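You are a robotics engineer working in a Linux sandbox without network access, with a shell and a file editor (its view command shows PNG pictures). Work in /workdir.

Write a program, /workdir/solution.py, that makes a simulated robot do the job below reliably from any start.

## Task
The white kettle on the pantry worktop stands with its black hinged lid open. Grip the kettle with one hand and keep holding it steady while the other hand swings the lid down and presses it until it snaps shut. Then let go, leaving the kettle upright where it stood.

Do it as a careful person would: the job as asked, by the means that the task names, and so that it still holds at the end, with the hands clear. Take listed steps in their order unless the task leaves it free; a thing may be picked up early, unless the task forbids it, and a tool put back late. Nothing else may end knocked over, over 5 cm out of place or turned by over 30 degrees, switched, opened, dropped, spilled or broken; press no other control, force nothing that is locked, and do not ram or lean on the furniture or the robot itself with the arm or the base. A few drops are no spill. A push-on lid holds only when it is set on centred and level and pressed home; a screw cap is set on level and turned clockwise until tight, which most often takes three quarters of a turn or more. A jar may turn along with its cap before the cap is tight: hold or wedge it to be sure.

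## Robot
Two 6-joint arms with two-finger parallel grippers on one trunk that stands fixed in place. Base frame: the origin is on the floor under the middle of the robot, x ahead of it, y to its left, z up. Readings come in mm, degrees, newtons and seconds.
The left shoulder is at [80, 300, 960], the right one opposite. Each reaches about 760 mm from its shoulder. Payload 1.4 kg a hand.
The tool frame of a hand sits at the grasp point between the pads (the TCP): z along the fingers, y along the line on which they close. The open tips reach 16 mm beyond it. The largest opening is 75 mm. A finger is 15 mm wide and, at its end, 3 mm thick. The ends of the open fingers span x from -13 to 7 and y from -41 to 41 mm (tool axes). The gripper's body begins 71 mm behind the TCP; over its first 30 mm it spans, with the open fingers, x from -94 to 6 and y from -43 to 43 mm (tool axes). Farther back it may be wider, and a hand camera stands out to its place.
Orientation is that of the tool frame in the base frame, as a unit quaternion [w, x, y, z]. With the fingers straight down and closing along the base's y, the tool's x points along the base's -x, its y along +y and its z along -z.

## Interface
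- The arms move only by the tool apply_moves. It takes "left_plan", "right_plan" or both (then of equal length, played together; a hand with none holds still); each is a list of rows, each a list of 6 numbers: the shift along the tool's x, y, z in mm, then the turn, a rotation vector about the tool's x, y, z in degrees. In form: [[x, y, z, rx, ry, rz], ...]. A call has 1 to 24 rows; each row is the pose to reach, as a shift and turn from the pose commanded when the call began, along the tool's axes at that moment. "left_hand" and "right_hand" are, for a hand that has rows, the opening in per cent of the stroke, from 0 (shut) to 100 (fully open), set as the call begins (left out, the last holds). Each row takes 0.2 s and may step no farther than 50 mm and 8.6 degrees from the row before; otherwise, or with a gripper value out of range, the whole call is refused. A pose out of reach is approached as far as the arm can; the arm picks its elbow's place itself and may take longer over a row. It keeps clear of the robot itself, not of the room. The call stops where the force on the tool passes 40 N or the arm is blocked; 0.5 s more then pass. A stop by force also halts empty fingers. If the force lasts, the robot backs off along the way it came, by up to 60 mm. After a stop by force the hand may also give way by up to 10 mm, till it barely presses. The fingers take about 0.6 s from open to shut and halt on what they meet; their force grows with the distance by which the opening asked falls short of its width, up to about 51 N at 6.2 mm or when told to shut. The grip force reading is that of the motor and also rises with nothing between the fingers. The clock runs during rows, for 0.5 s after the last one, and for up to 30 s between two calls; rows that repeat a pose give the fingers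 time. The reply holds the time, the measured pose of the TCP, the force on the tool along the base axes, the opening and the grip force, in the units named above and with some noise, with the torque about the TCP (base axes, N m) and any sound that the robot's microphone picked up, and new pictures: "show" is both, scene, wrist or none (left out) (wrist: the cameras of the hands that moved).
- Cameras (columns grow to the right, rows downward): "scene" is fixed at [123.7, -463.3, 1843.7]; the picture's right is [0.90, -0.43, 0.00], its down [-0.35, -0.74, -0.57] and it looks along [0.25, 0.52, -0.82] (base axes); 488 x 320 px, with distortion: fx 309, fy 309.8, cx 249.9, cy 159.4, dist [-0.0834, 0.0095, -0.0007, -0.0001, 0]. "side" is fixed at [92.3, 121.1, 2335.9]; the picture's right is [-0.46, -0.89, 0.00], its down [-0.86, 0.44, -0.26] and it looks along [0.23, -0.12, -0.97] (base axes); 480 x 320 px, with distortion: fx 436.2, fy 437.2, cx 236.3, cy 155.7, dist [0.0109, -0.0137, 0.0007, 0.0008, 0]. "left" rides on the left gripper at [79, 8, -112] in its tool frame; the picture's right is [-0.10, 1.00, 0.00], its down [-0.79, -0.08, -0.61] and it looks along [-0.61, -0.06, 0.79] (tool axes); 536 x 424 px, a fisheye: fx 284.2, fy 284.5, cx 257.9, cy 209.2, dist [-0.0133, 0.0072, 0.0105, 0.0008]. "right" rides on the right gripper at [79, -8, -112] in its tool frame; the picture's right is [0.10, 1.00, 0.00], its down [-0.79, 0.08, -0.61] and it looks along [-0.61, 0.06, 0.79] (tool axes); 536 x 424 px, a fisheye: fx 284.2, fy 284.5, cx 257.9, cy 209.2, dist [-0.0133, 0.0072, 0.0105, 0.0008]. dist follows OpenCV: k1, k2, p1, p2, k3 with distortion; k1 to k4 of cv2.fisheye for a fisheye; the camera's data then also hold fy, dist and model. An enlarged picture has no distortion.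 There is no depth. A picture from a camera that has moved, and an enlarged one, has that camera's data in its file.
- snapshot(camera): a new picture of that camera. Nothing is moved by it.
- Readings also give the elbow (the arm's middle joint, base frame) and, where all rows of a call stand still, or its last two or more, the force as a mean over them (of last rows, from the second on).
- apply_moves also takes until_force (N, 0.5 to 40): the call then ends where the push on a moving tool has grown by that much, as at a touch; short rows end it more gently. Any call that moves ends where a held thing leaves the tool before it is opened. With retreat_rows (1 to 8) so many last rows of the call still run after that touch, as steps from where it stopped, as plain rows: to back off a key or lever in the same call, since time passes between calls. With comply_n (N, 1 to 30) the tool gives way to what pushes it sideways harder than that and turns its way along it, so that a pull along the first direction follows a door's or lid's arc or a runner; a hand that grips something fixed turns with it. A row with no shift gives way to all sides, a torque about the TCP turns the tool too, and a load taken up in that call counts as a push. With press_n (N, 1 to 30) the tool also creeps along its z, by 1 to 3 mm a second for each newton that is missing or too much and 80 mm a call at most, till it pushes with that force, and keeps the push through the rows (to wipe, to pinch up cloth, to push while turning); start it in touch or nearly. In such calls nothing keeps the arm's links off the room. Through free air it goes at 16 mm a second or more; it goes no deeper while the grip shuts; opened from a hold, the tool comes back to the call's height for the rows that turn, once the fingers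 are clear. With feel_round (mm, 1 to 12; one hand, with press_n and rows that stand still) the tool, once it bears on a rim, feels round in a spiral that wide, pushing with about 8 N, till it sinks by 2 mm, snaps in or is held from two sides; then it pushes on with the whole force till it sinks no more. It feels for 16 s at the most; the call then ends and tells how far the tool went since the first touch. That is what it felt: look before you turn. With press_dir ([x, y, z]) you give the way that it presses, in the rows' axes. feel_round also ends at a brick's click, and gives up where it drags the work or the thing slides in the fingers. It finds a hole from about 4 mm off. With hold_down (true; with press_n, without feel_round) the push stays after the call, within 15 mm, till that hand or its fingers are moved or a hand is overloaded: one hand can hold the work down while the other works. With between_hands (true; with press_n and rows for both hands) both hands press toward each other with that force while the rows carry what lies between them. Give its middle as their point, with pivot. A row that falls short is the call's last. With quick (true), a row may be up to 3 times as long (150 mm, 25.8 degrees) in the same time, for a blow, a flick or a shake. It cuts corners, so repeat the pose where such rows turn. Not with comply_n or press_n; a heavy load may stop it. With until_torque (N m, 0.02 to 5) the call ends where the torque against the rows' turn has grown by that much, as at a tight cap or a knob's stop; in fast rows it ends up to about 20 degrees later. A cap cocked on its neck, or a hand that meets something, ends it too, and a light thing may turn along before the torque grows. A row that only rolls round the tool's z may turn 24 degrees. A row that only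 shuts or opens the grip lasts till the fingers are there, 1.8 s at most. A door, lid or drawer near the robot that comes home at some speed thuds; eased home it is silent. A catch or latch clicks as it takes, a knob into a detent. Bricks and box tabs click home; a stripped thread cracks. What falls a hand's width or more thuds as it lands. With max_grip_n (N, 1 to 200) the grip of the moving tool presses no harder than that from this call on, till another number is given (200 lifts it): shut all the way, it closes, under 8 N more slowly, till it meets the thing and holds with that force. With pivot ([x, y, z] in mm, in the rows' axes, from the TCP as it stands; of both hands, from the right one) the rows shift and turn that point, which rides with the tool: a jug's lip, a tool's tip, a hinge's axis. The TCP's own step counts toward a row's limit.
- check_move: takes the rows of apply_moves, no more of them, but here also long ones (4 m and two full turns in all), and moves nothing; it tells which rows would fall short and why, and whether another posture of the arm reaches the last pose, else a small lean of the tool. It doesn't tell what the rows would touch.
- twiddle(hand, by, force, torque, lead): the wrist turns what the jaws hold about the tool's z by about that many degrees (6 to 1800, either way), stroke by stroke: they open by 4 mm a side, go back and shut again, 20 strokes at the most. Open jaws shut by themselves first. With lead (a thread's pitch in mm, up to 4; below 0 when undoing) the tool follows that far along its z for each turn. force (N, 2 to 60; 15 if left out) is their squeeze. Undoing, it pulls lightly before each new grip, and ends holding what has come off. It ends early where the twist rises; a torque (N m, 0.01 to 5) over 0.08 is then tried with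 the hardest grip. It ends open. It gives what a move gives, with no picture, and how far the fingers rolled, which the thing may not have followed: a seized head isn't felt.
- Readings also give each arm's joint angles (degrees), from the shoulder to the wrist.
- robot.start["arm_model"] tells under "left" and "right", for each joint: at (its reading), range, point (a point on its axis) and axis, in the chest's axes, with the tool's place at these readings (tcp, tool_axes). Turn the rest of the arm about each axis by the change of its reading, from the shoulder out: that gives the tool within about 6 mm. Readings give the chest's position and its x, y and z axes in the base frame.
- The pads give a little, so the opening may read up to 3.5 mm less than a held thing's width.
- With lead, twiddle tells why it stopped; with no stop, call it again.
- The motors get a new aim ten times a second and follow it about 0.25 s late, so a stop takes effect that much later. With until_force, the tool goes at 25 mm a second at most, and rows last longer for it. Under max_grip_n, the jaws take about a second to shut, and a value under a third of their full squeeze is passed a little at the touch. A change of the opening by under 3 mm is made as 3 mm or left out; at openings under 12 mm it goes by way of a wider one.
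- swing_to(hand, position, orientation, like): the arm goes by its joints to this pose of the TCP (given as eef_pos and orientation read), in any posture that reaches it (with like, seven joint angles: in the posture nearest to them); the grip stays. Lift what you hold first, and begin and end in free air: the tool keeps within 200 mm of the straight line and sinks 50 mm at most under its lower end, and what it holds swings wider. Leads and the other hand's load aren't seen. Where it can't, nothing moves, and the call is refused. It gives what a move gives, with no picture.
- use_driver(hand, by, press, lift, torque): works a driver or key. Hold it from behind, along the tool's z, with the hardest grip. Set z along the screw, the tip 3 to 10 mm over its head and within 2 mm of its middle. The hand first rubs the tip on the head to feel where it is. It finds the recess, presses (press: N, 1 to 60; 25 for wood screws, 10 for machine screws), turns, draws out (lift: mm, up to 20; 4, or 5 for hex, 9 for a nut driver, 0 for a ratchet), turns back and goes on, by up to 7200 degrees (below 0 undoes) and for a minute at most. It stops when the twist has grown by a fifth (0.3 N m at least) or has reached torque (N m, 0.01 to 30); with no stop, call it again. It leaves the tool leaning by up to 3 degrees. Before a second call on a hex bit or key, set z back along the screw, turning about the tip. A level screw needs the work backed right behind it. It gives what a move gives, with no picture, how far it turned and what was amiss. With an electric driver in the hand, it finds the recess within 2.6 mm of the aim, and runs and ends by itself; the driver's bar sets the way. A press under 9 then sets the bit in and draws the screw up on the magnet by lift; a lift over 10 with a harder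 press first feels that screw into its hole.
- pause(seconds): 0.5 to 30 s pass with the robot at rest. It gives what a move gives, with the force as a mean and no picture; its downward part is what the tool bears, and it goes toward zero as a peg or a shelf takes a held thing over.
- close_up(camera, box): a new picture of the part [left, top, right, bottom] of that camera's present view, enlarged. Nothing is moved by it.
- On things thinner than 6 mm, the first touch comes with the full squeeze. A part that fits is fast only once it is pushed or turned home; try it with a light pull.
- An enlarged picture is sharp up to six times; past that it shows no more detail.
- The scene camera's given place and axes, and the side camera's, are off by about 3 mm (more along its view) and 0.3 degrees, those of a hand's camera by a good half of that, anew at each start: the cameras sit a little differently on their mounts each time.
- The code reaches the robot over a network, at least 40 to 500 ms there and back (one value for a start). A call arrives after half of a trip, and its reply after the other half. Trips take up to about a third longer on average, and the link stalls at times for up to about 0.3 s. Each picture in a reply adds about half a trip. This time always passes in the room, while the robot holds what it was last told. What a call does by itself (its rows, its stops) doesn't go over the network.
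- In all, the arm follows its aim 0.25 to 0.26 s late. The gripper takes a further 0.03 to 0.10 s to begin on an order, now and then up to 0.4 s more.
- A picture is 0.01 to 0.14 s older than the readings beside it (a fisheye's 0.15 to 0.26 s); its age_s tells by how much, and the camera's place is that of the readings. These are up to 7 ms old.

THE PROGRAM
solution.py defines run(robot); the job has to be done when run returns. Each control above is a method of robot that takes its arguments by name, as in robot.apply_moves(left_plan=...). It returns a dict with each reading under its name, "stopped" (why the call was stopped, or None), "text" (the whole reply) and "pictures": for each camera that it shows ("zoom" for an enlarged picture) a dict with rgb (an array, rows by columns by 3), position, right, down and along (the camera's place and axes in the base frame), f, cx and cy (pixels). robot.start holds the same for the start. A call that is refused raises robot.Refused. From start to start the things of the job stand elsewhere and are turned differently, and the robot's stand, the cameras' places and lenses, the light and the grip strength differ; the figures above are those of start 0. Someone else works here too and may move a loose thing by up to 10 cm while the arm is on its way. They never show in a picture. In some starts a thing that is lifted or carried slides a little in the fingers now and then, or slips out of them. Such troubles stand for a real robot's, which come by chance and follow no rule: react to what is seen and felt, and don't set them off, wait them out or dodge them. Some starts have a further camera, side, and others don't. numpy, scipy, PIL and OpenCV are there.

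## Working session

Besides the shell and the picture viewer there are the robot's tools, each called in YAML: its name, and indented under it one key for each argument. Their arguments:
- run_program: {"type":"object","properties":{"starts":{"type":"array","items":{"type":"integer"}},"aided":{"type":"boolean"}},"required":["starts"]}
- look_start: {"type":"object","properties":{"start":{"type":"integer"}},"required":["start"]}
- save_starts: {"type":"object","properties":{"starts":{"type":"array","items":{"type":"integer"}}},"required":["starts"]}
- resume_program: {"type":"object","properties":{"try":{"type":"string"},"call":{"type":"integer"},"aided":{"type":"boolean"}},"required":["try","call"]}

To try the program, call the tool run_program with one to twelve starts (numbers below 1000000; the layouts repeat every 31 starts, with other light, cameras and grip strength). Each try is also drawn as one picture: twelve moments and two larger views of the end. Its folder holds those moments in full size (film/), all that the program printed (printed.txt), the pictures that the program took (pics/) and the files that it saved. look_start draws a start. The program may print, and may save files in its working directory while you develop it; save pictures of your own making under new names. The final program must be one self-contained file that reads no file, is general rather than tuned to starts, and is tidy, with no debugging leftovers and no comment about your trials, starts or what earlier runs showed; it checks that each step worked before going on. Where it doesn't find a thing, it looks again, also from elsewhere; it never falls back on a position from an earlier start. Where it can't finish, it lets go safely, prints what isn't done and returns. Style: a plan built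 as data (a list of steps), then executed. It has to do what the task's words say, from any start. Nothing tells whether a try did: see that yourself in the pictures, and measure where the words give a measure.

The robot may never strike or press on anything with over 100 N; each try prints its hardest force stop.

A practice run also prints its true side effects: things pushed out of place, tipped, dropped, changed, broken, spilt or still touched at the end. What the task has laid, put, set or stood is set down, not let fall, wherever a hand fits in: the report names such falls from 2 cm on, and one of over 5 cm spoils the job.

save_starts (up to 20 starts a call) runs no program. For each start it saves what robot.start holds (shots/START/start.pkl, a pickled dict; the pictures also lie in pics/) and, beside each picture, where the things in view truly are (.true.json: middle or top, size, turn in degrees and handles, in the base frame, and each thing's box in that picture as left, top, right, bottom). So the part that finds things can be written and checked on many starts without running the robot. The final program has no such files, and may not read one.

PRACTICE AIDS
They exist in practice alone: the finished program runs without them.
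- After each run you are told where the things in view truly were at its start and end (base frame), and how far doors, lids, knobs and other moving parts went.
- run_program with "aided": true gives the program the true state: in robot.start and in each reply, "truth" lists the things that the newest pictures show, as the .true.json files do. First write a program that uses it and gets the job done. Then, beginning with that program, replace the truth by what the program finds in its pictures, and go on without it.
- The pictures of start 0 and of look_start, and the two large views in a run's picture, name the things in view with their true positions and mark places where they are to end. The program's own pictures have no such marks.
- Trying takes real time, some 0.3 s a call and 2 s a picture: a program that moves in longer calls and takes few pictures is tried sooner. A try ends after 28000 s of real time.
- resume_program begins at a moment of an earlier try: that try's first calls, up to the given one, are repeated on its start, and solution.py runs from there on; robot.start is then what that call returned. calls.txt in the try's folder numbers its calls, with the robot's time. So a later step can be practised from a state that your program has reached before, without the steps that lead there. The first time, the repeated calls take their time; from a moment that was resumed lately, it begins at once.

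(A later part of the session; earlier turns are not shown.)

```bash
cd /workdir/src; cat a_base.py b_kettle.py c_arm.py
```

```text
"""Hold the kettle by its handle with one hand and shut its lid with the other.

Lengths are in mm and angles in radians. The kettle's frame has its origin on the
worktop under the body's axis, x towards the handle and z up. A pose is a pair of a
position and a rotation matrix.
"""
import cv2
import numpy as np
from scipy import ndimage
from scipy.spatial.transform import Rotation

DEG = np.pi / 180
UP = np.array([0.0, 0.0, 1.0])
SIDES = ("left", "right")


class Trouble(Exception):
    """A step did not work out."""


# ---------------------------------------------------------------- geometry

def vec(*parts):
    return np.stack(np.broadcast_arrays(*parts), -1).astype(float)


def dot(a, b):
    return np.einsum("...i,...i->...", a, b)


def norm(a):
    return np.sqrt(dot(a, a))


def unit(a):
    return a / np.maximum(norm(a), 1e-9)[..., None]


def wrap(angle):
    return (angle + np.pi) % (2 * np.pi) - np.pi


def turn(rotvec):
    return Rotation.from_rotvec(rotvec).as_matrix()


def rotvec_of(matrix):
    return Rotation.from_matrix(matrix).as_rotvec()


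def rotate(matrix, v):
    return np.einsum("...ij,...j->...i", matrix, v)


def tool_axes(heading, dip, roll):
    """The tool pointing to `heading`, `dip` below level; with no roll its camera hangs beneath."""
    heading, dip, roll = np.broadcast_arrays(heading, dip, roll)
    z = vec(np.cos(heading) * np.cos(dip), np.sin(heading) * np.cos(dip), -np.sin(dip))
    level = vec(-np.sin(heading), np.cos(heading), 0)
    x = np.cos(roll)[..., None] * np.cross(level, z) + np.sin(roll)[..., None] * level
    return np.stack([x, np.cross(z, x), z], -1)


def segment_distance(points, a, b):
    a, ab = np.asarray(a, float), np.subtract(b, a).astype(float)
    t = np.clip((points - a) @ ab / (ab @ ab), 0, 1)
    return norm(points - a - t[..., None] * ab)


def cylinder_distance(radial, axial):
    """Signed distance from the excesses over a cylinder's radius and half length."""
    return np.hypot(np.maximum(radial, 0), np.maximum(axial, 0)) + np.minimum(np.maximum(radial, axial), 0)


# ---------------------------------------------------------------- the kettle

WORKTOP = 910.0
BODY = np.array([[0, 78.0], [12, 78.0], [196, 61.0]])                # height, radius
HANDLE = np.array([[60, 0, 182], [100, 0, 184], [115, 0, 180], [124, 0, 170], [127, 0, 158],
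                   [131, 0, 75], [128, 0, 62], [118, 0, 53], [78, 0, 42]], float)
HANDLE_BAR = HANDLE[[5, 4]]
HANDLE_RADIUS = 12.0
SPOUT = np.array([[-55, 0, 175], [-68, 0, 190]], float)
SWITCH = np.array([[38, -66, 22], [57, -99, 24]], float)
HINGE = np.array([61.0, 0.0, 199.0])
LID_OPEN = 82 * DEG
LID_MIDDLE, LID_RADIUS, LID_END, LID_FACE = 61.0, 59.0, 108.0, 6.0
KNOB = np.array([[75, 0, 5], [75, 0, 19]], float)
KNOB_RADIUS = 13.0


def lid_axes(angle):
    """The lid's frame at the hinge: out along the lid, across it, and out of its top."""
    c, s = np.cos(angle), np.sin(angle)
    return np.stack([vec(-c, 0, s), vec(0 * c, -1, 0), vec(s, 0, c)], -1)


class Kettle:
    """Where the kettle stands, and how far points of the base frame are from its parts."""

    def __init__(self, position, yaw):
        self.position, self.yaw = np.asarray(position, float), float(wrap(yaw))
        self.axes = turn(UP * self.yaw)

    def local(self, points):
        return (points - self.position) @ self.axes

    def world(self, points):
        return points @ self.axes.T + self.position

    def on_lid(self, points, angle):
        return self.world(HINGE + rotate(lid_axes(angle), points))

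    def in_lid(self, points, angle):
        return rotate(np.swapaxes(lid_axes(angle), -1, -2), self.local(points) - HINGE)

    def body_distance(self, points):
        p = self.local(points)
        height = BODY[-1, 0]
        wall = np.hypot(p[..., 0], p[..., 1]) - np.interp(p[..., 2], *BODY.T)
        body = cylinder_distance(wall, np.abs(p[..., 2] - height / 2) - height / 2)
        return np.minimum(body, segment_distance(p, *SPOUT) - 10)

    def switch_distance(self, points):
        return segment_distance(self.local(points), *SWITCH) - 18

    def handle_distance(self, points):
        p = self.local(points)
        corners = HANDLE[[0, 1, 3, 5, 7, 8]]
        return np.min([segment_distance(p, a, b) for a, b in zip(corners, corners[1:])], 0) - HANDLE_RADIUS

    def lid_distance(self, points, angle):
        p = self.in_lid(points, angle)
        return cylinder_distance(np.hypot(p[..., 0] - LID_MIDDLE, p[..., 1]) - LID_RADIUS,
                                 np.abs(p[..., 2]) - LID_FACE)

    def knob_distance(self, points, angle):
        return segment_distance(self.in_lid(points, angle), *KNOB) - KNOB_RADIUS

    def distance(self, points, angle):
        return np.min([self.body_distance(points), self.switch_distance(points), self.handle_distance(points),
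                       self.lid_distance(points, angle), self.knob_distance(points, angle)], 0)


# ---------------------------------------------------------------- the arms

FINGERTIP = np.array([1.0, 0.0, 11.0])      # middle of the shut fingers' end, in the tool frame
FINGERTIP_RADIUS = 6.0
STROKE = 75.0
# Balls (x, y, z, radius) that fill a finger, y from its pad outwards, and the rest of the hand.
FINGER_BALLS = np.array([
    [2, 1, 12, 4], [-5, 1, 12, 4], [2, 2, -3, 5], [-10, 2, -3, 5], [-22, 2, -4, 5],
    [0, 5, -20, 7], [-20, 5, -20, 7], [-40, 4, -22, 7], [-3, 9, -38, 10], [-30, 9, -38, 10],
    [-58, 8, -40, 10], [-4, 11, -55, 12], [-45, 11, -55, 12], [-82, 11, -54, 13]], float)
PALM_BALLS = np.array(
    [[x, y, -75, 17] for x in (-9, -44, -79) for y in (-29, 0, 29)]
    + [[-44, 0, z, 32] for z in (-105, -135, -165, -190)] + [[-72, 0, -100, 22]]
    + [[x, 0, -112, 13] for x in (0, 20, 40, 60)] + [[87, 0, -122, 22]], float)
FINGER_COUNT = 2 * len(FINGER_BALLS)


class Arm:
    """Kinematics and bulk of one arm.

    Its joints here are: heading of the arm's plane, rise of the upper arm, bend of the
    elbow, and the wrist's pitch, yaw and roll. All methods take batches.
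    """

    def __init__(self, side, start):
        model = start["arm_model"][side]
        chest = np.array(start["chest axes"], float).T
        points = np.array(model["point"]) @ chest.T + start["chest position"]
        tcp = chest @ model["tcp"] + start["chest position"]
        axes = chest @ np.array(model["tool_axes"]).T
        wrist = points[6] + axes[:, 2] * ((points[5] - points[6]) @ axes[:, 2])
        self.side = side
        self.root = np.array([points[0, 0], points[0, 1], points[1, 2]])
        self.lengths = (norm(points[1] - self.root), norm(points[3] - points[1]),
                        norm(points[4] - points[3]), norm(wrist - points[4]))
        self.offset = (tcp - wrist) @ axes
        used = [0, 1, 3, 4, 5, 6]
        ranges = np.radians(np.array(model["range"])[used] - np.array(model["at"])[used, None])
        mirror = 1 if side == "right" else -1
        signs = np.array([mirror, -1, 1, 1, -mirror, mirror])
        self.limits = np.sort(self.solve(tcp, axes)[0][:, None] + signs[:, None] * ranges, axis=1)

    def solve(self, position, axes):
        """Joints for a pose of the tool, and the reach that is left."""
        out, upper, fore, neck = self.lengths
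        wrist = position - rotate(axes, self.offset) - self.root
        heading = np.arctan2(wrist[..., 1], wrist[..., 0])
        ahead, left = vec(np.cos(heading), np.sin(heading), 0), vec(-np.sin(heading), np.cos(heading), 0)
        x, z = axes[..., 0], axes[..., 2]
        yaw = np.arcsin(np.clip(dot(z, left), -1, 1))
        slope = np.arctan2(z[..., 2], dot(z, ahead))
        r, h = dot(wrist, ahead) - out - neck * np.cos(slope), wrist[..., 2] - neck * np.sin(slope)
        span = np.hypot(r, h)
        bend = np.arccos(np.clip((span ** 2 - upper ** 2 - fore ** 2) / (2 * upper * fore), -1, 1))
        rise = np.arctan2(h, r) + np.arctan2(fore * np.sin(bend), upper + fore * np.cos(bend))
        under = np.sin(slope)[..., None] * ahead - np.cos(slope)[..., None] * UP
        roll = np.arctan2(dot(x, np.cross(z, under)), dot(x, under))
        return vec(heading, rise, bend, wrap(rise - bend - slope), yaw, roll), upper + fore - span

    def chain(self, joints):
        """Shoulder, elbow, forearm's end, wrist and wrist motor, and the tool's pose."""
        out, upper, fore, neck = self.lengths
        heading, rise, bend, pitch, yaw, roll = np.moveaxis(joints, -1, 0)

        def along(slope):
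            return vec(np.cos(heading) * np.cos(slope), np.sin(heading) * np.cos(slope), np.sin(slope))

        shoulder = self.root + out * along(0 * rise)
        elbow = shoulder + upper * along(rise)
        cuff = elbow + fore * along(rise - bend)
        forward, under = along(rise - bend - pitch), along(rise - bend - pitch - np.pi / 2)
        wrist = cuff + neck * forward
        z = np.cos(yaw)[..., None] * forward + np.sin(yaw)[..., None] * np.cross(forward, under)
        x = np.cos(roll)[..., None] * under + np.sin(roll)[..., None] * np.cross(z, under)
        axes = np.stack([x, np.cross(z, x), z], -1)
        knuckle = elbow + 55 * along(rise - bend + 75 * DEG)
        return (shoulder, elbow, knuckle, cuff, wrist, wrist - 65 * under), (wrist + rotate(axes, self.offset), axes)

    def pose(self, joints):
        return self.chain(joints)[1]

    def room(self, joints):
        """The angle left to the nearest joint limit."""
        return np.minimum(joints - self.limits[:, 0], self.limits[:, 1] - joints).min(-1)

    def balls(self, joints, opening):
        """Centres and radii of balls that fill the arm, the fingers first."""
        (shoulder, elbow, knuckle, cuff, wrist, motor), (position, axes) = self.chain(joints)
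        finger = FINGER_BALLS + [0, opening / 2, 0, 0]
        hand = np.vstack([finger, finger * [1, -1, 1, 1], PALM_BALLS])
        links = [(motor, 40), ((motor + cuff) / 2, 30), (cuff, 42), (elbow, 48), (knuckle, 45)]
        links += [(knuckle + t * (cuff - knuckle), 38) for t in (0.2, 0.4, 0.6, 0.8)]
        links += [(shoulder + t * (elbow - shoulder), 40) for t in (0.0, 0.25, 0.5, 0.75)]
        centres = np.concatenate([position[..., None, :] + hand[:, :3] @ np.swapaxes(axes, -1, -2),
                                  np.stack([centre for centre, _ in links], -2)], -2)
        return centres, np.concatenate([hand[:, 3], [radius for _, radius in links]])

FINGER_ONE, FINGER_TWO = np.arange(FINGER_COUNT).reshape(2, -1)
LINKS = FINGER_COUNT + len(PALM_BALLS)
CONVEX_GROUPS = (FINGER_ONE, FINGER_TWO, FINGER_COUNT + np.arange(9), FINGER_COUNT + np.arange(9, 14),
                 FINGER_COUNT + np.arange(14, 19), LINKS + np.arange(3), LINKS + np.array([2, 4, 5, 6, 7, 8]),
                 LINKS + np.array([3, 4]), LINKS + np.array([3, 9, 10, 11, 12]))
```

```bash
cd /workdir/src; cat d_shape.py e_sight.py
```

```text
# ---------------------------------------------------------------- the kettle's outline

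SHAPE = dict(
    ring_r=78.0, ring_low=1.0, ring_top=12.0, r1=77.5, r2=73.0, r3=68.0, r4=64.0, r5=61.5,
    rim_low=191.0, rim_r=61.5, lip_r=58.5, lip_z=196.0, spout=16.0, spout_w=0.3,
    hx0=127.0, hx1=131.5, top_z=184.0, top_z1=184.0, low_z=43.0, low_z1=56.0, fil_top=27.0, fil_low=18.0, ha=10.5, hb=12.0,
    lid_s=61.0, lid_r=59.0, lid_cut=108.0, lid_n=0.0, lid_t=2.5, dome=7.0, skirt_r=54.0, skirt_n=-9.0,
    knob_s=74.4, knob_r=12.5, knob_n=23.6, knob_t=5.0,
    win_a=-105.0, win_w=10.5, win_low=35.0, win_top=140.0,
    sw_r0=96.0, sw_r1=124.0, sw_w=13.0, sw_z=23.0, sw_t=3.0, sw_a=-60.0)


def surface(points):
    """A grid of points, closed along its second axis, with outward normals."""
    along = np.gradient(points, axis=0)
    around = np.roll(points, -1, 1) - np.roll(points, 1, 1)
    normals = unit(np.cross(around, along))
    if dot(normals, points - points.mean(1, keepdims=True)).sum() < 0:
        normals = -normals
    return points, normals


def revolved(profile, count):
    around = np.linspace(0, 2 * np.pi, count, endpoint=False)
    radius, height = np.asarray(profile, float).T[:, :, None]
    return vec(radius * np.cos(around), radius * np.sin(around), height)


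def rounded(corners, radii, counts):
    """Points along a polyline whose corners are rounded off."""
    points, last = [], corners[0]
    for before, corner, after, radius, count in zip(corners, corners[1:], corners[2:], radii, counts):
        a, b = corner + radius * unit(before - corner), corner + radius * unit(after - corner)
        t = np.linspace(0, 1, 7, endpoint=False)[:, None]
        points += [np.linspace(last, a, count, endpoint=False), (1 - t) ** 2 * a + 2 * t * (1 - t) * corner + t * t * b]
        last = b
    return np.vstack(points + [np.linspace(last, corners[-1], counts[-1])])


def build(g):
    def wall(around, height, extra=0.0):
        radius = np.interp(height, [14, 60, 110, 155, 192], [g['r1'], g['r2'], g['r3'], g['r4'], g['r5']]) + extra
        radius = radius + g['spout'] * np.exp(-(wrap(around - np.pi) / g['spout_w']) ** 2) * np.clip((height - 150) / 46, 0, 1) ** 2
        return vec(radius * np.cos(around), radius * np.sin(around), height)

    around = np.linspace(0, 2 * np.pi, 96, endpoint=False)
    parts = {"body": surface(wall(around, np.linspace(20, 165, 30)[:, None]))}
    line = rounded(np.array([[66, 0, g['top_z']], [g['hx0'] - 1.4, 0, g['top_z1']], [g['hx1'] + 0.8, 0, g['low_z1']], [82, 0, g['low_z']]]),
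                   [g['fil_top'], g['fil_low']], [7, 22, 7])
    outward = np.cross(unit(np.gradient(line, axis=0)), [0, 1, 0])[:, None]
    section = revolved([[1, 0]], 24)
    parts["handle"] = surface(line[:, None] + g['ha'] * section[..., :1] * outward + g['hb'] * section * [0, 1, 0])
    r, n, t = g['lid_r'], g['lid_n'], g['lid_t']
    lid = revolved([[g['skirt_r'] - 3, g['skirt_n']], [g['skirt_r'] - 1, g['skirt_n']], [g['skirt_r'], g['skirt_n'] + 1], [g['skirt_r'], g['skirt_n'] + 3],
                    [r - 0.7 * t, n - t], [r - 0.2 * t, n - 0.6 * t], [r, n], [r - 0.3 * t, n + 0.7 * t]]
                   + [[u * (r - t), n + t + g['dome'] * (1 - u * u)] for u in (1, 0.9, 0.7, 0.45, 0.2)], 72)
    lid[..., 0] = np.minimum(lid[..., 0] + g['lid_s'], g['lid_cut'] - 0.8 * (r - norm(lid[..., :2])) * (norm(lid[..., :2]) > 45) - 9 * (norm(lid[..., :2]) <= 45))
    parts["lid"] = surface(lid)
    t = np.linspace(-1.3, 1.45, 8)
    parts["knob"] = surface(revolved(vec(g['knob_r'] * np.cos(t) ** 0.7, g['knob_n'] + g['knob_t'] * np.sin(t)), 20) + [g['knob_s'], 0, 0])
    paddle = revolved(vec(1 - 0.15 * (1 - np.cos(t)), g['sw_t'] * np.sin(t)), 24)
    paddle[..., :2] *= (norm(paddle[..., :2]) / (paddle[..., :2] ** 8).sum(-1) ** 0.125)[..., None]
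    paddle = paddle * [(g['sw_r1'] - g['sw_r0']) / 2, g['sw_w'], 1] + [(g['sw_r1'] + g['sw_r0']) / 2, 0, g['sw_z']]
    parts["switch"] = surface(paddle @ turn(UP * g['sw_a'] * DEG).T)

    def border(points, brighter, facing):
        return points, unit(np.gradient(points, axis=0)), np.broadcast_to(brighter, points.shape), np.broadcast_to(facing, points.shape)

    radial = vec(np.cos(around), np.sin(around), 0)
    middle, half = g['win_a'] * DEG, g['win_w']
    heights, across = np.linspace(g['win_low'] + 4, g['win_top'] - 4, 18), np.linspace(-0.7, 0.7, 3) * half
    facing, sideways = vec(np.cos(middle), np.sin(middle), 0), vec(-np.sin(middle), np.cos(middle), 0)
    borders = [("foot", border(g['ring_r'] * radial + g['ring_top'] * UP, UP, radial)),
               ("foot", border(g['ring_r'] * radial + g['ring_low'] * UP, -UP, radial)),
               ("rim", border(wall(around, g['rim_low'], g['rim_r'] - g['r5']), -UP, radial)),
               ("lip", border(wall(around, 196, g['lip_r'] - g['r5']) + UP * (g['lip_z'] - 196), radial, UP))]
    borders += [("gauge", border(wall(middle, heights) + s * half * sideways, s * sideways, facing)) for s in (-1, 1)]
    borders += [("gauge", border(wall(middle, z) + across[:, None] * sideways, s * UP, facing)) for z, s in ((g['win_low'], -1), (g['win_top'], 1))]
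    return parts, borders


SURFACES, BORDERS = build(SHAPE)
PARTS = ("body", "foot", "rim", "lip", "gauge", "handle", "switch", "lid", "knob")
AT_ORIGIN = Kettle([0, 0, 0], 0)


def silhouette(points, normals, eye):
    """Where a surface turns away from the eye: points and normals."""
    facing = dot(normals, eye - points)
    both = np.concatenate([points, normals], -1)
    found = []
    for a, b, fa, fb in ((both, np.roll(both, 1, 1), facing, np.roll(facing, 1, 1)),
                         (both[1:], both[:-1], facing[1:], facing[:-1])):
        cross = fa * fb < 0
        found.append(a[cross] + (fa[cross] / (fa[cross] - fb[cross]))[:, None] * (b[cross] - a[cross]))
    found = np.vstack(found)
    return found[:, :3], unit(found[:, 3:])


def hidden(points, eye, lid_angle):
    """Which points of the kettle's frame its own body, handle or lid hide from the eye."""
    rays = points[:, None] + np.geomspace(6, 220, 26)[:, None] * unit(eye - points)[:, None]
    hit = np.minimum(AT_ORIGIN.body_distance(rays), AT_ORIGIN.handle_distance(rays)) < -3
    start, end = AT_ORIGIN.in_lid(points, lid_angle), AT_ORIGIN.in_lid(eye, lid_angle)
    share = start[:, 2] / (start[:, 2] - end[2])
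    through = start + share[:, None] * (end - start)
    behind_lid = (share > 0) & (np.hypot(through[:, 0] - LID_MIDDLE, through[:, 1]) < LID_RADIUS - 3)
    return hit.any(1) | (behind_lid & (through[:, 0] < LID_END - 3))


def outline(eye, lid_angle, cull=True):
    """The edges seen from `eye`, in the kettle's frame: points, tangents, directions towards the
    brighter side, and the index of each one's part."""
    rows = []
    for name, (points, normals) in SURFACES.items():
        if name in ("lid", "knob"):
            points, normals = AT_ORIGIN.on_lid(points, lid_angle), normals @ lid_axes(lid_angle).T
        points, normals = silhouette(points, normals, eye)
        rows.append((points, unit(np.cross(normals, eye - points)), -normals if name == "body" else normals, name))
    for name, (points, tangents, brighter, facing) in BORDERS:
        seen = dot(facing, unit(eye - points)) > (0.3 if name == "lip" else 0.15)
        if name == "lip" and lid_angle < 30 * DEG:
            seen[:] = False
        rows.append((points[seen], tangents[seen], brighter[seen], name))
    points, tangents, brighter = (np.vstack([row[i] for row in rows]) for i in range(3))
    parts = np.concatenate([np.full(len(row[0]), PARTS.index(row[3])) for row in rows])
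    seen = ~hidden(points, eye, lid_angle)
    return points[seen], tangents[seen], brighter[seen], parts[seen]


# ---------------------------------------------------------------- seeing

class View:
    """One picture with its camera's model, and a mask of what the robot hides in it."""

    def __init__(self, picture):
        self.picture = picture
        self.position = np.asarray(picture["position"], float)
        self.axes = np.stack([picture["right"], picture["down"], picture["along"]], -1).astype(float)
        self.focal = np.array([picture["f"], picture.get("fy", picture["f"])], float)
        self.centre = np.array([picture["cx"], picture["cy"]], float)
        grey = picture["rgb"].astype(np.float32).mean(2)
        self.tone = cv2.GaussianBlur((grey / max(np.percentile(grey, 97), 40)) ** 0.7, (0, 0), 0.8).astype(np.float32)
        self.usable = np.zeros(grey.shape, np.uint8)
        self.usable[3:-3, 3:-3] = 1
        if picture.get("model") == "fisheye":
            rows, columns = np.indices(grey.shape)
            self.usable[np.hypot(columns - self.centre[0], rows - self.centre[1]) > 1.05 * self.focal[0]] = 0

    def pixels(self, points):
        """Pixels of points given in the camera's frame."""
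        x, y, z = np.moveaxis(points, -1, 0)
        model, k = self.picture.get("model"), self.picture.get("dist")
        if model == "fisheye":
            r = np.hypot(x, y) + 1e-9
            t = np.minimum(np.arctan2(r, z), 1.7)
            scale = t * (1 + t * t * (k[0] + t * t * (k[1] + t * t * (k[2] + t * t * k[3])))) / r
            return vec(x * scale, y * scale) * self.focal + self.centre
        x, y = x / np.maximum(z, 1), y / np.maximum(z, 1)
        if model == "radial":
            r2 = np.minimum(x * x + y * y, 1.5)
            scale = 1 + r2 * (k[0] + r2 * (k[1] + r2 * k[4]))
            x, y = (x * scale + 2 * k[2] * x * y + k[3] * (r2 + 2 * x * x),
                    y * scale + 2 * k[3] * x * y + k[2] * (r2 + 2 * y * y))
        return vec(x, y) * self.focal + self.centre

    def project(self, points):
        return self.pixels((points - self.position) @ self.axes)

    def place(self, kettle):
        """The camera's pose in the kettle's frame."""
        return kettle.local(self.position), kettle.axes.T @ self.axes

    def lookup(self, image, pixels, layers=...):
        """The nearest values of an image, zero where the view is of no use."""
        height, width = self.usable.shape
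        column = np.clip(np.rint(pixels[..., 0]), 0, width - 1).astype(int)
        row = np.clip(np.rint(pixels[..., 1]), 0, height - 1).astype(int)
        return image[layers, row, column] * self.usable[row, column]

    def shows(self, pixels):
        return self.lookup(self.usable, pixels) > 0

    def cover(self, centres, radii):
        """Masks the hull of some balls."""
        directions = unit(combinations(*[[-1, 0, 1]] * 3))
        points = ((centres[:, None] + radii[:, None, None] * directions).reshape(-1, 3) - self.position) @ self.axes
        points = points[points[:, 2] > 0.15 * norm(points)]
        if len(points) > 2:
            hull = cv2.convexHull(np.rint(np.clip(self.pixels(points), -3000, 3000)).astype(np.int32))
            cv2.fillConvexPoly(self.usable, hull, 0)

    def edge_maps(self, tolerance):
        """For 16 directions, how clearly the picture brightens that way within `tolerance` pixels."""
        dx, dy = (cv2.Sobel(self.tone, cv2.CV_32F, *order, scale=0.125) for order in ((1, 0), (0, 1)))
        strength, direction = clearness(np.hypot(dx, dy)), np.arctan2(dy, dx)
        disc = cv2.getStructuringElement(cv2.MORPH_ELLIPSE, (2 * int(tolerance / 2) + 1,) * 2)
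        maps = []
        for angle in np.arange(16) * np.pi / 8:
            aligned = np.clip((np.cos(direction - np.float32(angle)) - 0.82) / 0.12, 0, 1)
            maps.append(cv2.GaussianBlur(cv2.dilate(strength * aligned, disc), (0, 0), 0.4 * tolerance))
        return np.array(maps)


def clearness(slope):
    """From 0 for no edge to 1 for a plain one, by the change of tone in a pixel."""
    return np.clip((slope - 0.006) / 0.04, 0, 1)


def seen_from(camera, points):
    """Points of the kettle's frame in that of a camera posed in it; both may be batches."""
    return (points - camera[0][..., None, :]) @ camera[1]


class Edges:
    """The kettle's edges that a view should show from one pose of its camera, evenly spread."""

    def __init__(self, view, camera, lid_angle, spacing=4.0):
        points, tangents, brighter, parts = outline(camera[0], lid_angle)
        pixels, ahead, aside = (view.pixels(seen_from(camera, points + d)) for d in (0, 0.2 * tangents, 0.2 * brighter))
        normals = unit((ahead - pixels)[:, ::-1] * [1, -1])
        normals *= np.where(dot(normals, aside - pixels) < 0, -1, 1)[:, None]
        self.bins = np.rint(np.arctan2(normals[:, 1], normals[:, 0]) * 8 / np.pi).astype(int) % 16
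        cells = np.column_stack([pixels // spacing, self.bins // 4]).astype(np.int64) @ [1 << 24, 1 << 8, 1]
        keep = np.unique(cells, return_index=True)[1]
        self.view, self.points, self.parts = view, points[keep], parts[keep]
        self.pixels, self.normals, self.bins = pixels[keep], normals[keep], self.bins[keep]

    def projected(self, camera):
        return self.view.pixels(seen_from(camera, self.points))

    def match(self, reach):
        """Looks along each normal for the edge: its offset in pixels, and how clear it is."""
        offsets = np.arange(-reach - 1, reach + 1.01, 0.5)
        line = self.pixels[:, None] + offsets[:, None] * self.normals[:, None]
        tangents = (self.normals[:, ::-1] * [1, -1])[:, None]
        profile = np.mean([cv2.remap(self.view.tone, (line + s * tangents).astype(np.float32), None, cv2.INTER_LINEAR,
                                     borderMode=cv2.BORDER_REPLICATE) for s in (-1, 0, 1)], 0)
        slope = profile[:, 2:] - profile[:, :-2]
        before, here, after = slope[:, :-2], slope[:, 1:-1], slope[:, 2:]
        peaks = (here >= before) & (here > after) & self.view.shows(line[:, 2:-2])
        merit = peaks * np.sqrt(np.maximum(here, 0)) * np.exp(-(offsets[2:-2] / reach) ** 2)
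        best = np.arange(len(merit)), merit.argmax(1)
        curve = np.minimum(before[best] - 2 * here[best] + after[best], -1e-6)
        found = offsets[2:-2][best[1]] + 0.25 * np.clip((before[best] - after[best]) / curve, -1, 1)
        return found, clearness(here[best]) * peaks[best] * self.view.shows(self.pixels)

    def support(self, tolerance):
        """How well each edge point is borne out by the picture, and whether it can be seen."""
        found, clear = self.match(tolerance + 1.5)
        return np.sqrt(clear) * np.exp(-0.5 * (found / tolerance) ** 2), self.view.shows(self.pixels)


def align(views, cameras, guess, spread, lid_angle, reaches, start=None):
    """Fits parameters so that the kettle's edges meet those of the pictures.

    cameras(parameters) poses each view's camera in the kettle's frame. `guess` and `spread`
    are the prior, and `reaches` the search width in pixels of each round.
    """
    x = np.array(guess if start is None else start, float)
    for reach in reaches:
        poses = [cameras(x + 1e-3 * step) for step in np.vstack([0 * x, np.diag(spread)])]
        rows, misses, weights = [], [], []
        for i, view in enumerate(views):
            edges = Edges(view, poses[0][i], lid_angle)
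            found, clear = edges.match(reach)
            rows.append(np.column_stack([dot(edges.projected(pose[i]) - edges.pixels, edges.normals) * 1e3
                                         for pose in poses[1:]]))
            misses.append(found)
            weights.append(clear * 0.1)
        rows, misses, weights = np.vstack(rows), np.concatenate(misses), np.concatenate(weights)
        step, scale = np.zeros(len(x)), max(0.3 * reach, 0.8)
        for width in (3, 2, 1.5, 1, 1):
            trust = weights / (1 + ((misses - rows @ step) / (width * scale)) ** 2) ** 2
            step = np.linalg.solve(rows.T @ (trust[:, None] * rows) + np.eye(len(x)),
                                   rows.T @ (trust * misses) - (x - guess) / spread)
        x = x + step * spread
    return x


def agreement(views, cameras, lid_angle, tolerance=1.5):
    """The support of the edge points that the views can see, and the part of each."""
    supports, parts = [], []
    for view, camera in zip(views, cameras):
        edges = Edges(view, camera, lid_angle)
        support, visible = edges.support(tolerance)
        supports.append(support[visible])
        parts.append(edges.parts[visible])
    return np.concatenate(supports), np.concatenate(parts)


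def biased_camera(view, kettle, tcp, bias):
    """The pose in the kettle's frame of a hand's camera whose tool is off its reading by `bias`."""
    spin = turn(bias[..., 3:])
    return (kettle.local(tcp + bias[..., :3] + rotate(spin, view.position - tcp)), kettle.axes.T @ spin @ view.axes)


def find_bias(view, kettle, lid_angle, tcp, guess, spread):
    """How far a hand is off its reading, from its picture of the kettle: (bias, supports, parts)."""
    def cameras(bias):
        return [biased_camera(view, kettle, tcp, bias)]

    edges = Edges(view, cameras(guess)[0], lid_angle, spacing=9.0)
    maps = view.edge_maps(9)
    random = np.random.default_rng(0)
    trials = guess + spread * random.normal(size=(2500, 6))
    starts = [guess]
    for shrink in (0.3, 0.12, 0):
        scores = view.lookup(maps, edges.projected(cameras(trials)[0]), edges.bins).mean(1)
        scores -= 0.004 * (((trials - guess) / spread) ** 2).sum(1)
        leaders = trials[np.argsort(-scores)[:25]]
        trials = np.vstack([leaders, np.repeat(leaders, 40, 0) + shrink * spread * random.normal(size=(1000, 6))])
        starts += list(leaders[:2 if shrink else 1])
    results = []
    for start in starts:
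        bias = align([view], cameras, guess, spread, lid_angle, (14, 10, 7, 5, 4, 3), start)
        results.append((bias, *agreement([view], cameras(bias), lid_angle)))
    return max(results, key=lambda result: result[1].sum())
```

```bash
cd /workdir/src; cat f_plan.py g_motion.py
```

```text
# ---------------------------------------------------------------- choosing the grip and the stroke

GRIP_OPENING = 70.0
APPROACH = np.array([0.0, 30.0, 60.0, 90.0])                 # distances back from the grip
STROKE_ANGLES = np.radians([98, 82, 62, 42, 21, 0])          # of the lid, as the fingertip sweeps it
BEHIND_LID = STROKE_ANGLES[0]
HOPELESS = 60.0


def lack(value, wanted, scale):
    """A cost that grows as a margin falls short of what is wanted."""
    return (np.maximum(wanted - value, 0) / scale) ** 2


def strain(arm, joints, reach):
    return (lack(reach, 35, 10) + lack(arm.room(joints), 16 * DEG, 4 * DEG)
            + lack(-np.abs(joints[..., 4]), -55 * DEG, 15 * DEG))


def gap_between(balls, other):
    """The least gap between two sets of balls; the batches broadcast."""
    (a, ra), (b, rb) = balls, other
    squares = dot(a, a)[..., :, None] + dot(b, b)[..., None, :] - 2 * a @ np.swapaxes(b, -1, -2)
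    return (np.sqrt(np.maximum(squares, 0)) - ra[:, None] - rb).min((-1, -2))


def grip_pose(kettle, grip):
    """A grip is a height on the handle, a heading off the line to the body's axis, and a dip."""
    height, swing, dip = np.moveaxis(grip, -1, 0)
    centre = vec(np.interp(height, HANDLE_BAR[:, 2], HANDLE_BAR[:, 0]), 0, height)
    axes = tool_axes(kettle.yaw + np.pi + swing, dip, 0)
    return kettle.world(centre) + 4 * axes[..., 2] + 5 * axes[..., 0], axes


def stroke_pose(kettle, stroke, angle):
    """A stroke is a spot on the lid (out, across), and the tool's heading, dip and roll at its
    start and at its end. This is the tool's pose with the fingertip on that spot."""
    share = np.clip(1 - angle / LID_OPEN, 0, 1)[..., None]
    attitude = (1 - share) * stroke[..., 2:5] + share * stroke[..., 5:8]
    axes = tool_axes(*np.moveaxis(attitude, -1, 0))
    tip = kettle.on_lid(vec(stroke[..., 0], stroke[..., 1], LID_FACE + FINGERTIP_RADIUS), angle)
    return tip - rotate(axes, FINGERTIP), axes


def grip_cost(arm, kettle, clutter, grip):
    """Cost of each grip, and the balls of the arm that holds it."""
    position, axes = grip_pose(kettle, grip[:, None])
    position = position - APPROACH[:, None] * axes[..., 2]
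    joints, reach = arm.solve(position, np.broadcast_to(axes, position.shape + (3,)))
    centres, radii = arm.balls(joints, GRIP_OPENING)

    def least(distance):
        return (distance - radii).min((1, 2))

    cost = (strain(arm, joints, reach).max(1)
            + lack(least(kettle.body_distance(centres)), 24, 5)
            + lack(least(kettle.handle_distance(centres)), 20, 4)
            + lack(least(kettle.switch_distance(centres)), 40, 7)
            + lack(least(kettle.lid_distance(centres, LID_OPEN)), 35, 6)
            + lack(least(clutter.distance(centres)), 50, 12)
            + (grip[:, 1] / (60 * DEG)) ** 2
            + lack(20 - np.abs(grip[:, 0] - 122), 0, 5))
    return cost, (centres[:, 0], radii)


def stroke_cost(arm, kettle, clutter, stroke):
    """Cost of each stroke, and the balls of the arm along it."""
    position, axes = stroke_pose(kettle, stroke[:, None], STROKE_ANGLES)
    joints, reach = arm.solve(position, axes)
    centres, radii = arm.balls(joints, 0)
    angles = np.minimum(STROKE_ANGLES, LID_OPEN)[:, None]
    from_tip = norm(centres - (position + rotate(axes, FINGERTIP))[:, :, None])
    wanted = np.minimum(0.25 * from_tip - 6, 26)
    scale = 2 + 0.15 * np.maximum(wanted, 0)
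    flat = np.minimum(kettle.lid_distance(centres, angles), kettle.body_distance(centres)) - radii
    raised = np.minimum(kettle.knob_distance(centres, angles), kettle.handle_distance(centres)) - radii
    inside = LID_RADIUS - np.hypot(stroke[:, 0] - LID_MIDDLE, stroke[:, 1])
    cost = (strain(arm, joints, reach).max(1)
            + lack(flat, wanted, scale).max((1, 2))
            + lack(raised, np.maximum(wanted, 15), scale + 2).max((1, 2))
            + lack(inside, 20, 3) + lack(stroke[:, 0], 100, 15)
            + lack((clutter.distance(centres) - radii).min((1, 2)), 50, 12)
            + dot(*[stroke[:, 2:5] - stroke[:, 5:8]] * 2) / (45 * DEG) ** 2)
    return cost, (centres, radii)


def crowding(gap):
    return lack(gap, 55, 10)


def combinations(*values):
    return np.stack(np.meshgrid(*values, indexing="ij"), -1).reshape(-1, len(values))


def cheapest(cost, candidates, count):
    """The `count` cheapest candidates."""
    costs = np.concatenate([cost(candidates[i:i + 400])[0] for i in range(0, len(candidates), 400)])
    return candidates[np.argsort(costs)[:count]]


def improve(cost, best, spread, rounds=22, tries=70):
    """Random local search; gives the best point and its cost."""
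    random = np.random.default_rng(0)
    for shrink in np.geomspace(1, 0.15, rounds):
        steps = random.normal(size=(tries, len(best))) * (random.random((tries, len(best))) < 0.5)
        trial = np.vstack([best, best + shrink * spread * steps])
        costs = cost(trial)
        best = trial[np.argmin(costs)]
    return best, costs.min()


def stroke_seeds(arm, kettle, clutter, count):
    """Promising strokes that keep the tool's attitude."""
    towards = np.arctan2(*(kettle.position - arm.root)[1::-1])
    attitudes = combinations(towards + np.radians(np.arange(-90, 91, 10)), np.radians([0, 12, 24, 36, 48]),
                             np.radians(np.arange(-120, 121, 30)))
    strokes = np.vstack([np.hstack([np.tile(spot, (len(attitudes), 1)), attitudes, attitudes])
                         for spot in ((88, -30), (88, 30), (102, 0))])
    joints, reach = arm.solve(*stroke_pose(kettle, strokes[:, None], STROKE_ANGLES))
    strokes = strokes[np.argsort(strain(arm, joints, reach).max(1))[:1200]]
    return cheapest(lambda s: stroke_cost(arm, kettle, clutter, s), strokes, count)


GRIP_SPREAD = np.array([8, 8 * DEG, 8 * DEG])
STROKE_SPREAD = np.array([5, 6] + [12 * DEG, 10 * DEG, 22 * DEG] * 2)


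def choose_plan(holder, closer, kettle, clutter):
    """The best grip for one arm together with a stroke for the other: (cost, grip, stroke)."""
    grips = combinations([105, 122, 140], np.radians(np.arange(-120, 121, 8)), np.radians(np.arange(-10, 61, 10)))
    grips = cheapest(lambda g: grip_cost(holder, kettle, clutter, g), grips, 40)
    grip_costs, (held, held_radii) = grip_cost(holder, kettle, clutter, grips)
    if grip_costs.min() > 4 * HOPELESS:
        return np.inf, None, None
    strokes = stroke_seeds(closer, kettle, clutter, 60)
    stroke_costs, swept = stroke_cost(closer, kettle, clutter, strokes)
    totals = np.array([cost + stroke_costs + crowding(gap_between(swept, (balls, held_radii)).min(1))
                       for cost, balls in zip(grip_costs, held)])

    def total(both):
        grip_part, (centres, radii) = grip_cost(holder, kettle, clutter, both[:, :3])
        stroke_part, balls = stroke_cost(closer, kettle, clutter, both[:, 3:])
        return grip_part + stroke_part + crowding(gap_between(balls, (centres[:, None], radii)).min(1))

    results = []
    for side in (strokes[:, 1] < 0, strokes[:, 1] == 0, strokes[:, 1] > 0):
        if side.any():
            i, j = np.unravel_index(np.argmin(np.where(side, totals, np.inf)), totals.shape)
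            results.append(improve(total, np.concatenate([grips[i], strokes[j]]),
                                   np.concatenate([GRIP_SPREAD, STROKE_SPREAD])))
    both, cost = min(results, key=lambda result: result[1])
    return cost, both[:3], both[3:]


# ---------------------------------------------------------------- moving

def between(a, b, step, angle):
    """Poses on the straight way from a to b, at most `step` and `angle` apart, without a."""
    spin = rotvec_of(b[1] @ a[1].T)
    count = int(np.ceil(max(norm(b[0] - a[0]) / step, norm(spin) / angle, 1e-6)))
    return [(a[0] + t * (b[0] - a[0]), turn(t * spin) @ a[1]) for t in np.arange(1, count + 1) / count]


def backed(pose, distance):
    return pose[0] - distance * pose[1][:, 2], pose[1]


def offset_between(a, b):
    """Shift and rotation vector, in the base frame, that take pose a to pose b."""
    return np.concatenate([b[0] - a[0], rotvec_of(b[1] @ a[1].T)])


def displaced(pose, offset):
    return pose[0] + offset[:3], turn(offset[3:]) @ pose[1]


def joint_path(vias, samples):
    """Joints along straight legs through the via points (batches of them)."""
    t = np.linspace(0, 1, samples + 1)[1:, None]
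    legs = [a[..., None, :] + t * (b - a)[..., None, :] for a, b in zip(vias, vias[1:])]
    return np.concatenate(np.broadcast_arrays(*legs), -2)


def find_route(arm, start, goal, opening, clearance):
    """Joints along a short way from start to goal that keeps clear; also its least clearance."""
    ends = np.array([clearance(arm.balls(joints, opening)) for joints in (start, goal)])
    tips = arm.pose(np.array([start, goal]))[0]

    def survey(vias):
        path = joint_path([start, vias[:, :6], vias[:, 6:], goal], 7)
        centres, radii = arm.balls(path, opening)
        gaps = clearance((centres, radii))
        tip = arm.pose(path)[0]
        wanted = np.minimum((ends[:, None, None] + 0.3 * norm(tip - tips[:, None, None])).min(0) - 2, 60)
        travel = norm(np.diff(tip, axis=1)).sum(1) / 300 + norm(np.diff(path, axis=1)).sum(1) / 2
        cost = (travel + lack(gaps, wanted, 8).max(1) + lack(arm.room(path[:, 3:-3]), 6 * DEG, 2 * DEG).max(1)
                + lack(path[..., 2], 22 * DEG, 5 * DEG).max(1))
        return cost, path, gaps

    direct = np.concatenate([start + (goal - start) / 3, start + 2 * (goal - start) / 3])
    spread = np.tile(np.radians([15, 18, 22, 25, 22, 25]), 2)
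    vias, _ = improve(lambda v: survey(v)[0], direct, spread, rounds=10, tries=40)
    _, path, gaps = survey(vias[None])
    return path[0], gaps.min()


class Hand:
    """One arm as it is commanded and read.

    `sag` is how far the reading rests from the command, and `bias` how far the tool truly is
    from the reading. Poses given to the methods are true ones.
    """

    def __init__(self, station, side):
        self.station, self.side = station, side
        self.arm = Arm(side, station.reply)
        self.command = self.reading
        self.sag, self.bias = np.zeros(6), np.zeros(6)

    @property
    def reading(self):
        w, x, y, z = self.station.reply[self.side + "_orientation"]
        return np.array(self.station.reply[self.side + "_eef_pos"], float), Rotation.from_quat([x, y, z, w]).as_matrix()

    @property
    def pose(self):
        return displaced(self.reading, self.bias)

    @property
    def opening(self):
        return self.station.reply[self.side + "_opening"]

    @property
    def force(self):
        return np.array(self.station.reply[self.side + "_ft_force"], float)

    @property
    def joints(self):
        return self.arm.solve(*self.pose)[0]

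    def balls(self):
        return self.arm.balls(self.joints, self.opening)

    def command_for(self, pose):
        return displaced(displaced(pose, -self.bias), -self.sag)

    def send(self, commands, opening=None, **options):
        """Plays the commanded poses; gives the reason if they were cut short."""
        for first in range(0, len(commands), 24):
            origin, axes = self.command
            rows = [[*((p - origin) @ axes), *np.degrees(rotvec_of(axes.T @ r))] for p, r in commands[first:first + 24]]
            options[self.side + "_plan"] = np.round(rows, 3).tolist()
            if opening is not None:
                options[self.side + "_hand"] = 100 * opening / STROKE
            stopped = self.station.call("apply_moves", **options)["stopped"]
            if stopped:
                self.command = displaced(self.reading, -self.sag)
                return stopped
            self.command = commands[first:first + 24][-1]
        return None

    def follow(self, poses, step=20.0, angle=5 * DEG, **options):
        commands = [self.command]
        for pose in poses:
            commands += between(commands[-1], self.command_for(pose), step, angle)
        return self.send(commands[1:], **options)

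    def move(self, poses, **options):
        """Goes through the poses in free air."""
        stopped = self.follow(poses, **options)
        if stopped:
            raise Trouble(f"the {self.side} arm was stopped: {stopped}")
        self.sag = offset_between(self.command, self.reading)

    def settle(self, pose, tolerance=2.0, tries=4):
        """Corrects the command until the tool rests at the pose."""
        for _ in range(tries):
            error = offset_between(self.pose, pose)
            if norm(error[:3]) < tolerance and norm(error[3:]) < tolerance * 0.75 * DEG:
                break
            self.move([pose], step=8.0)

    def set_fingers(self, opening, **options):
        self.send([self.command] * 4, opening, **options)
```

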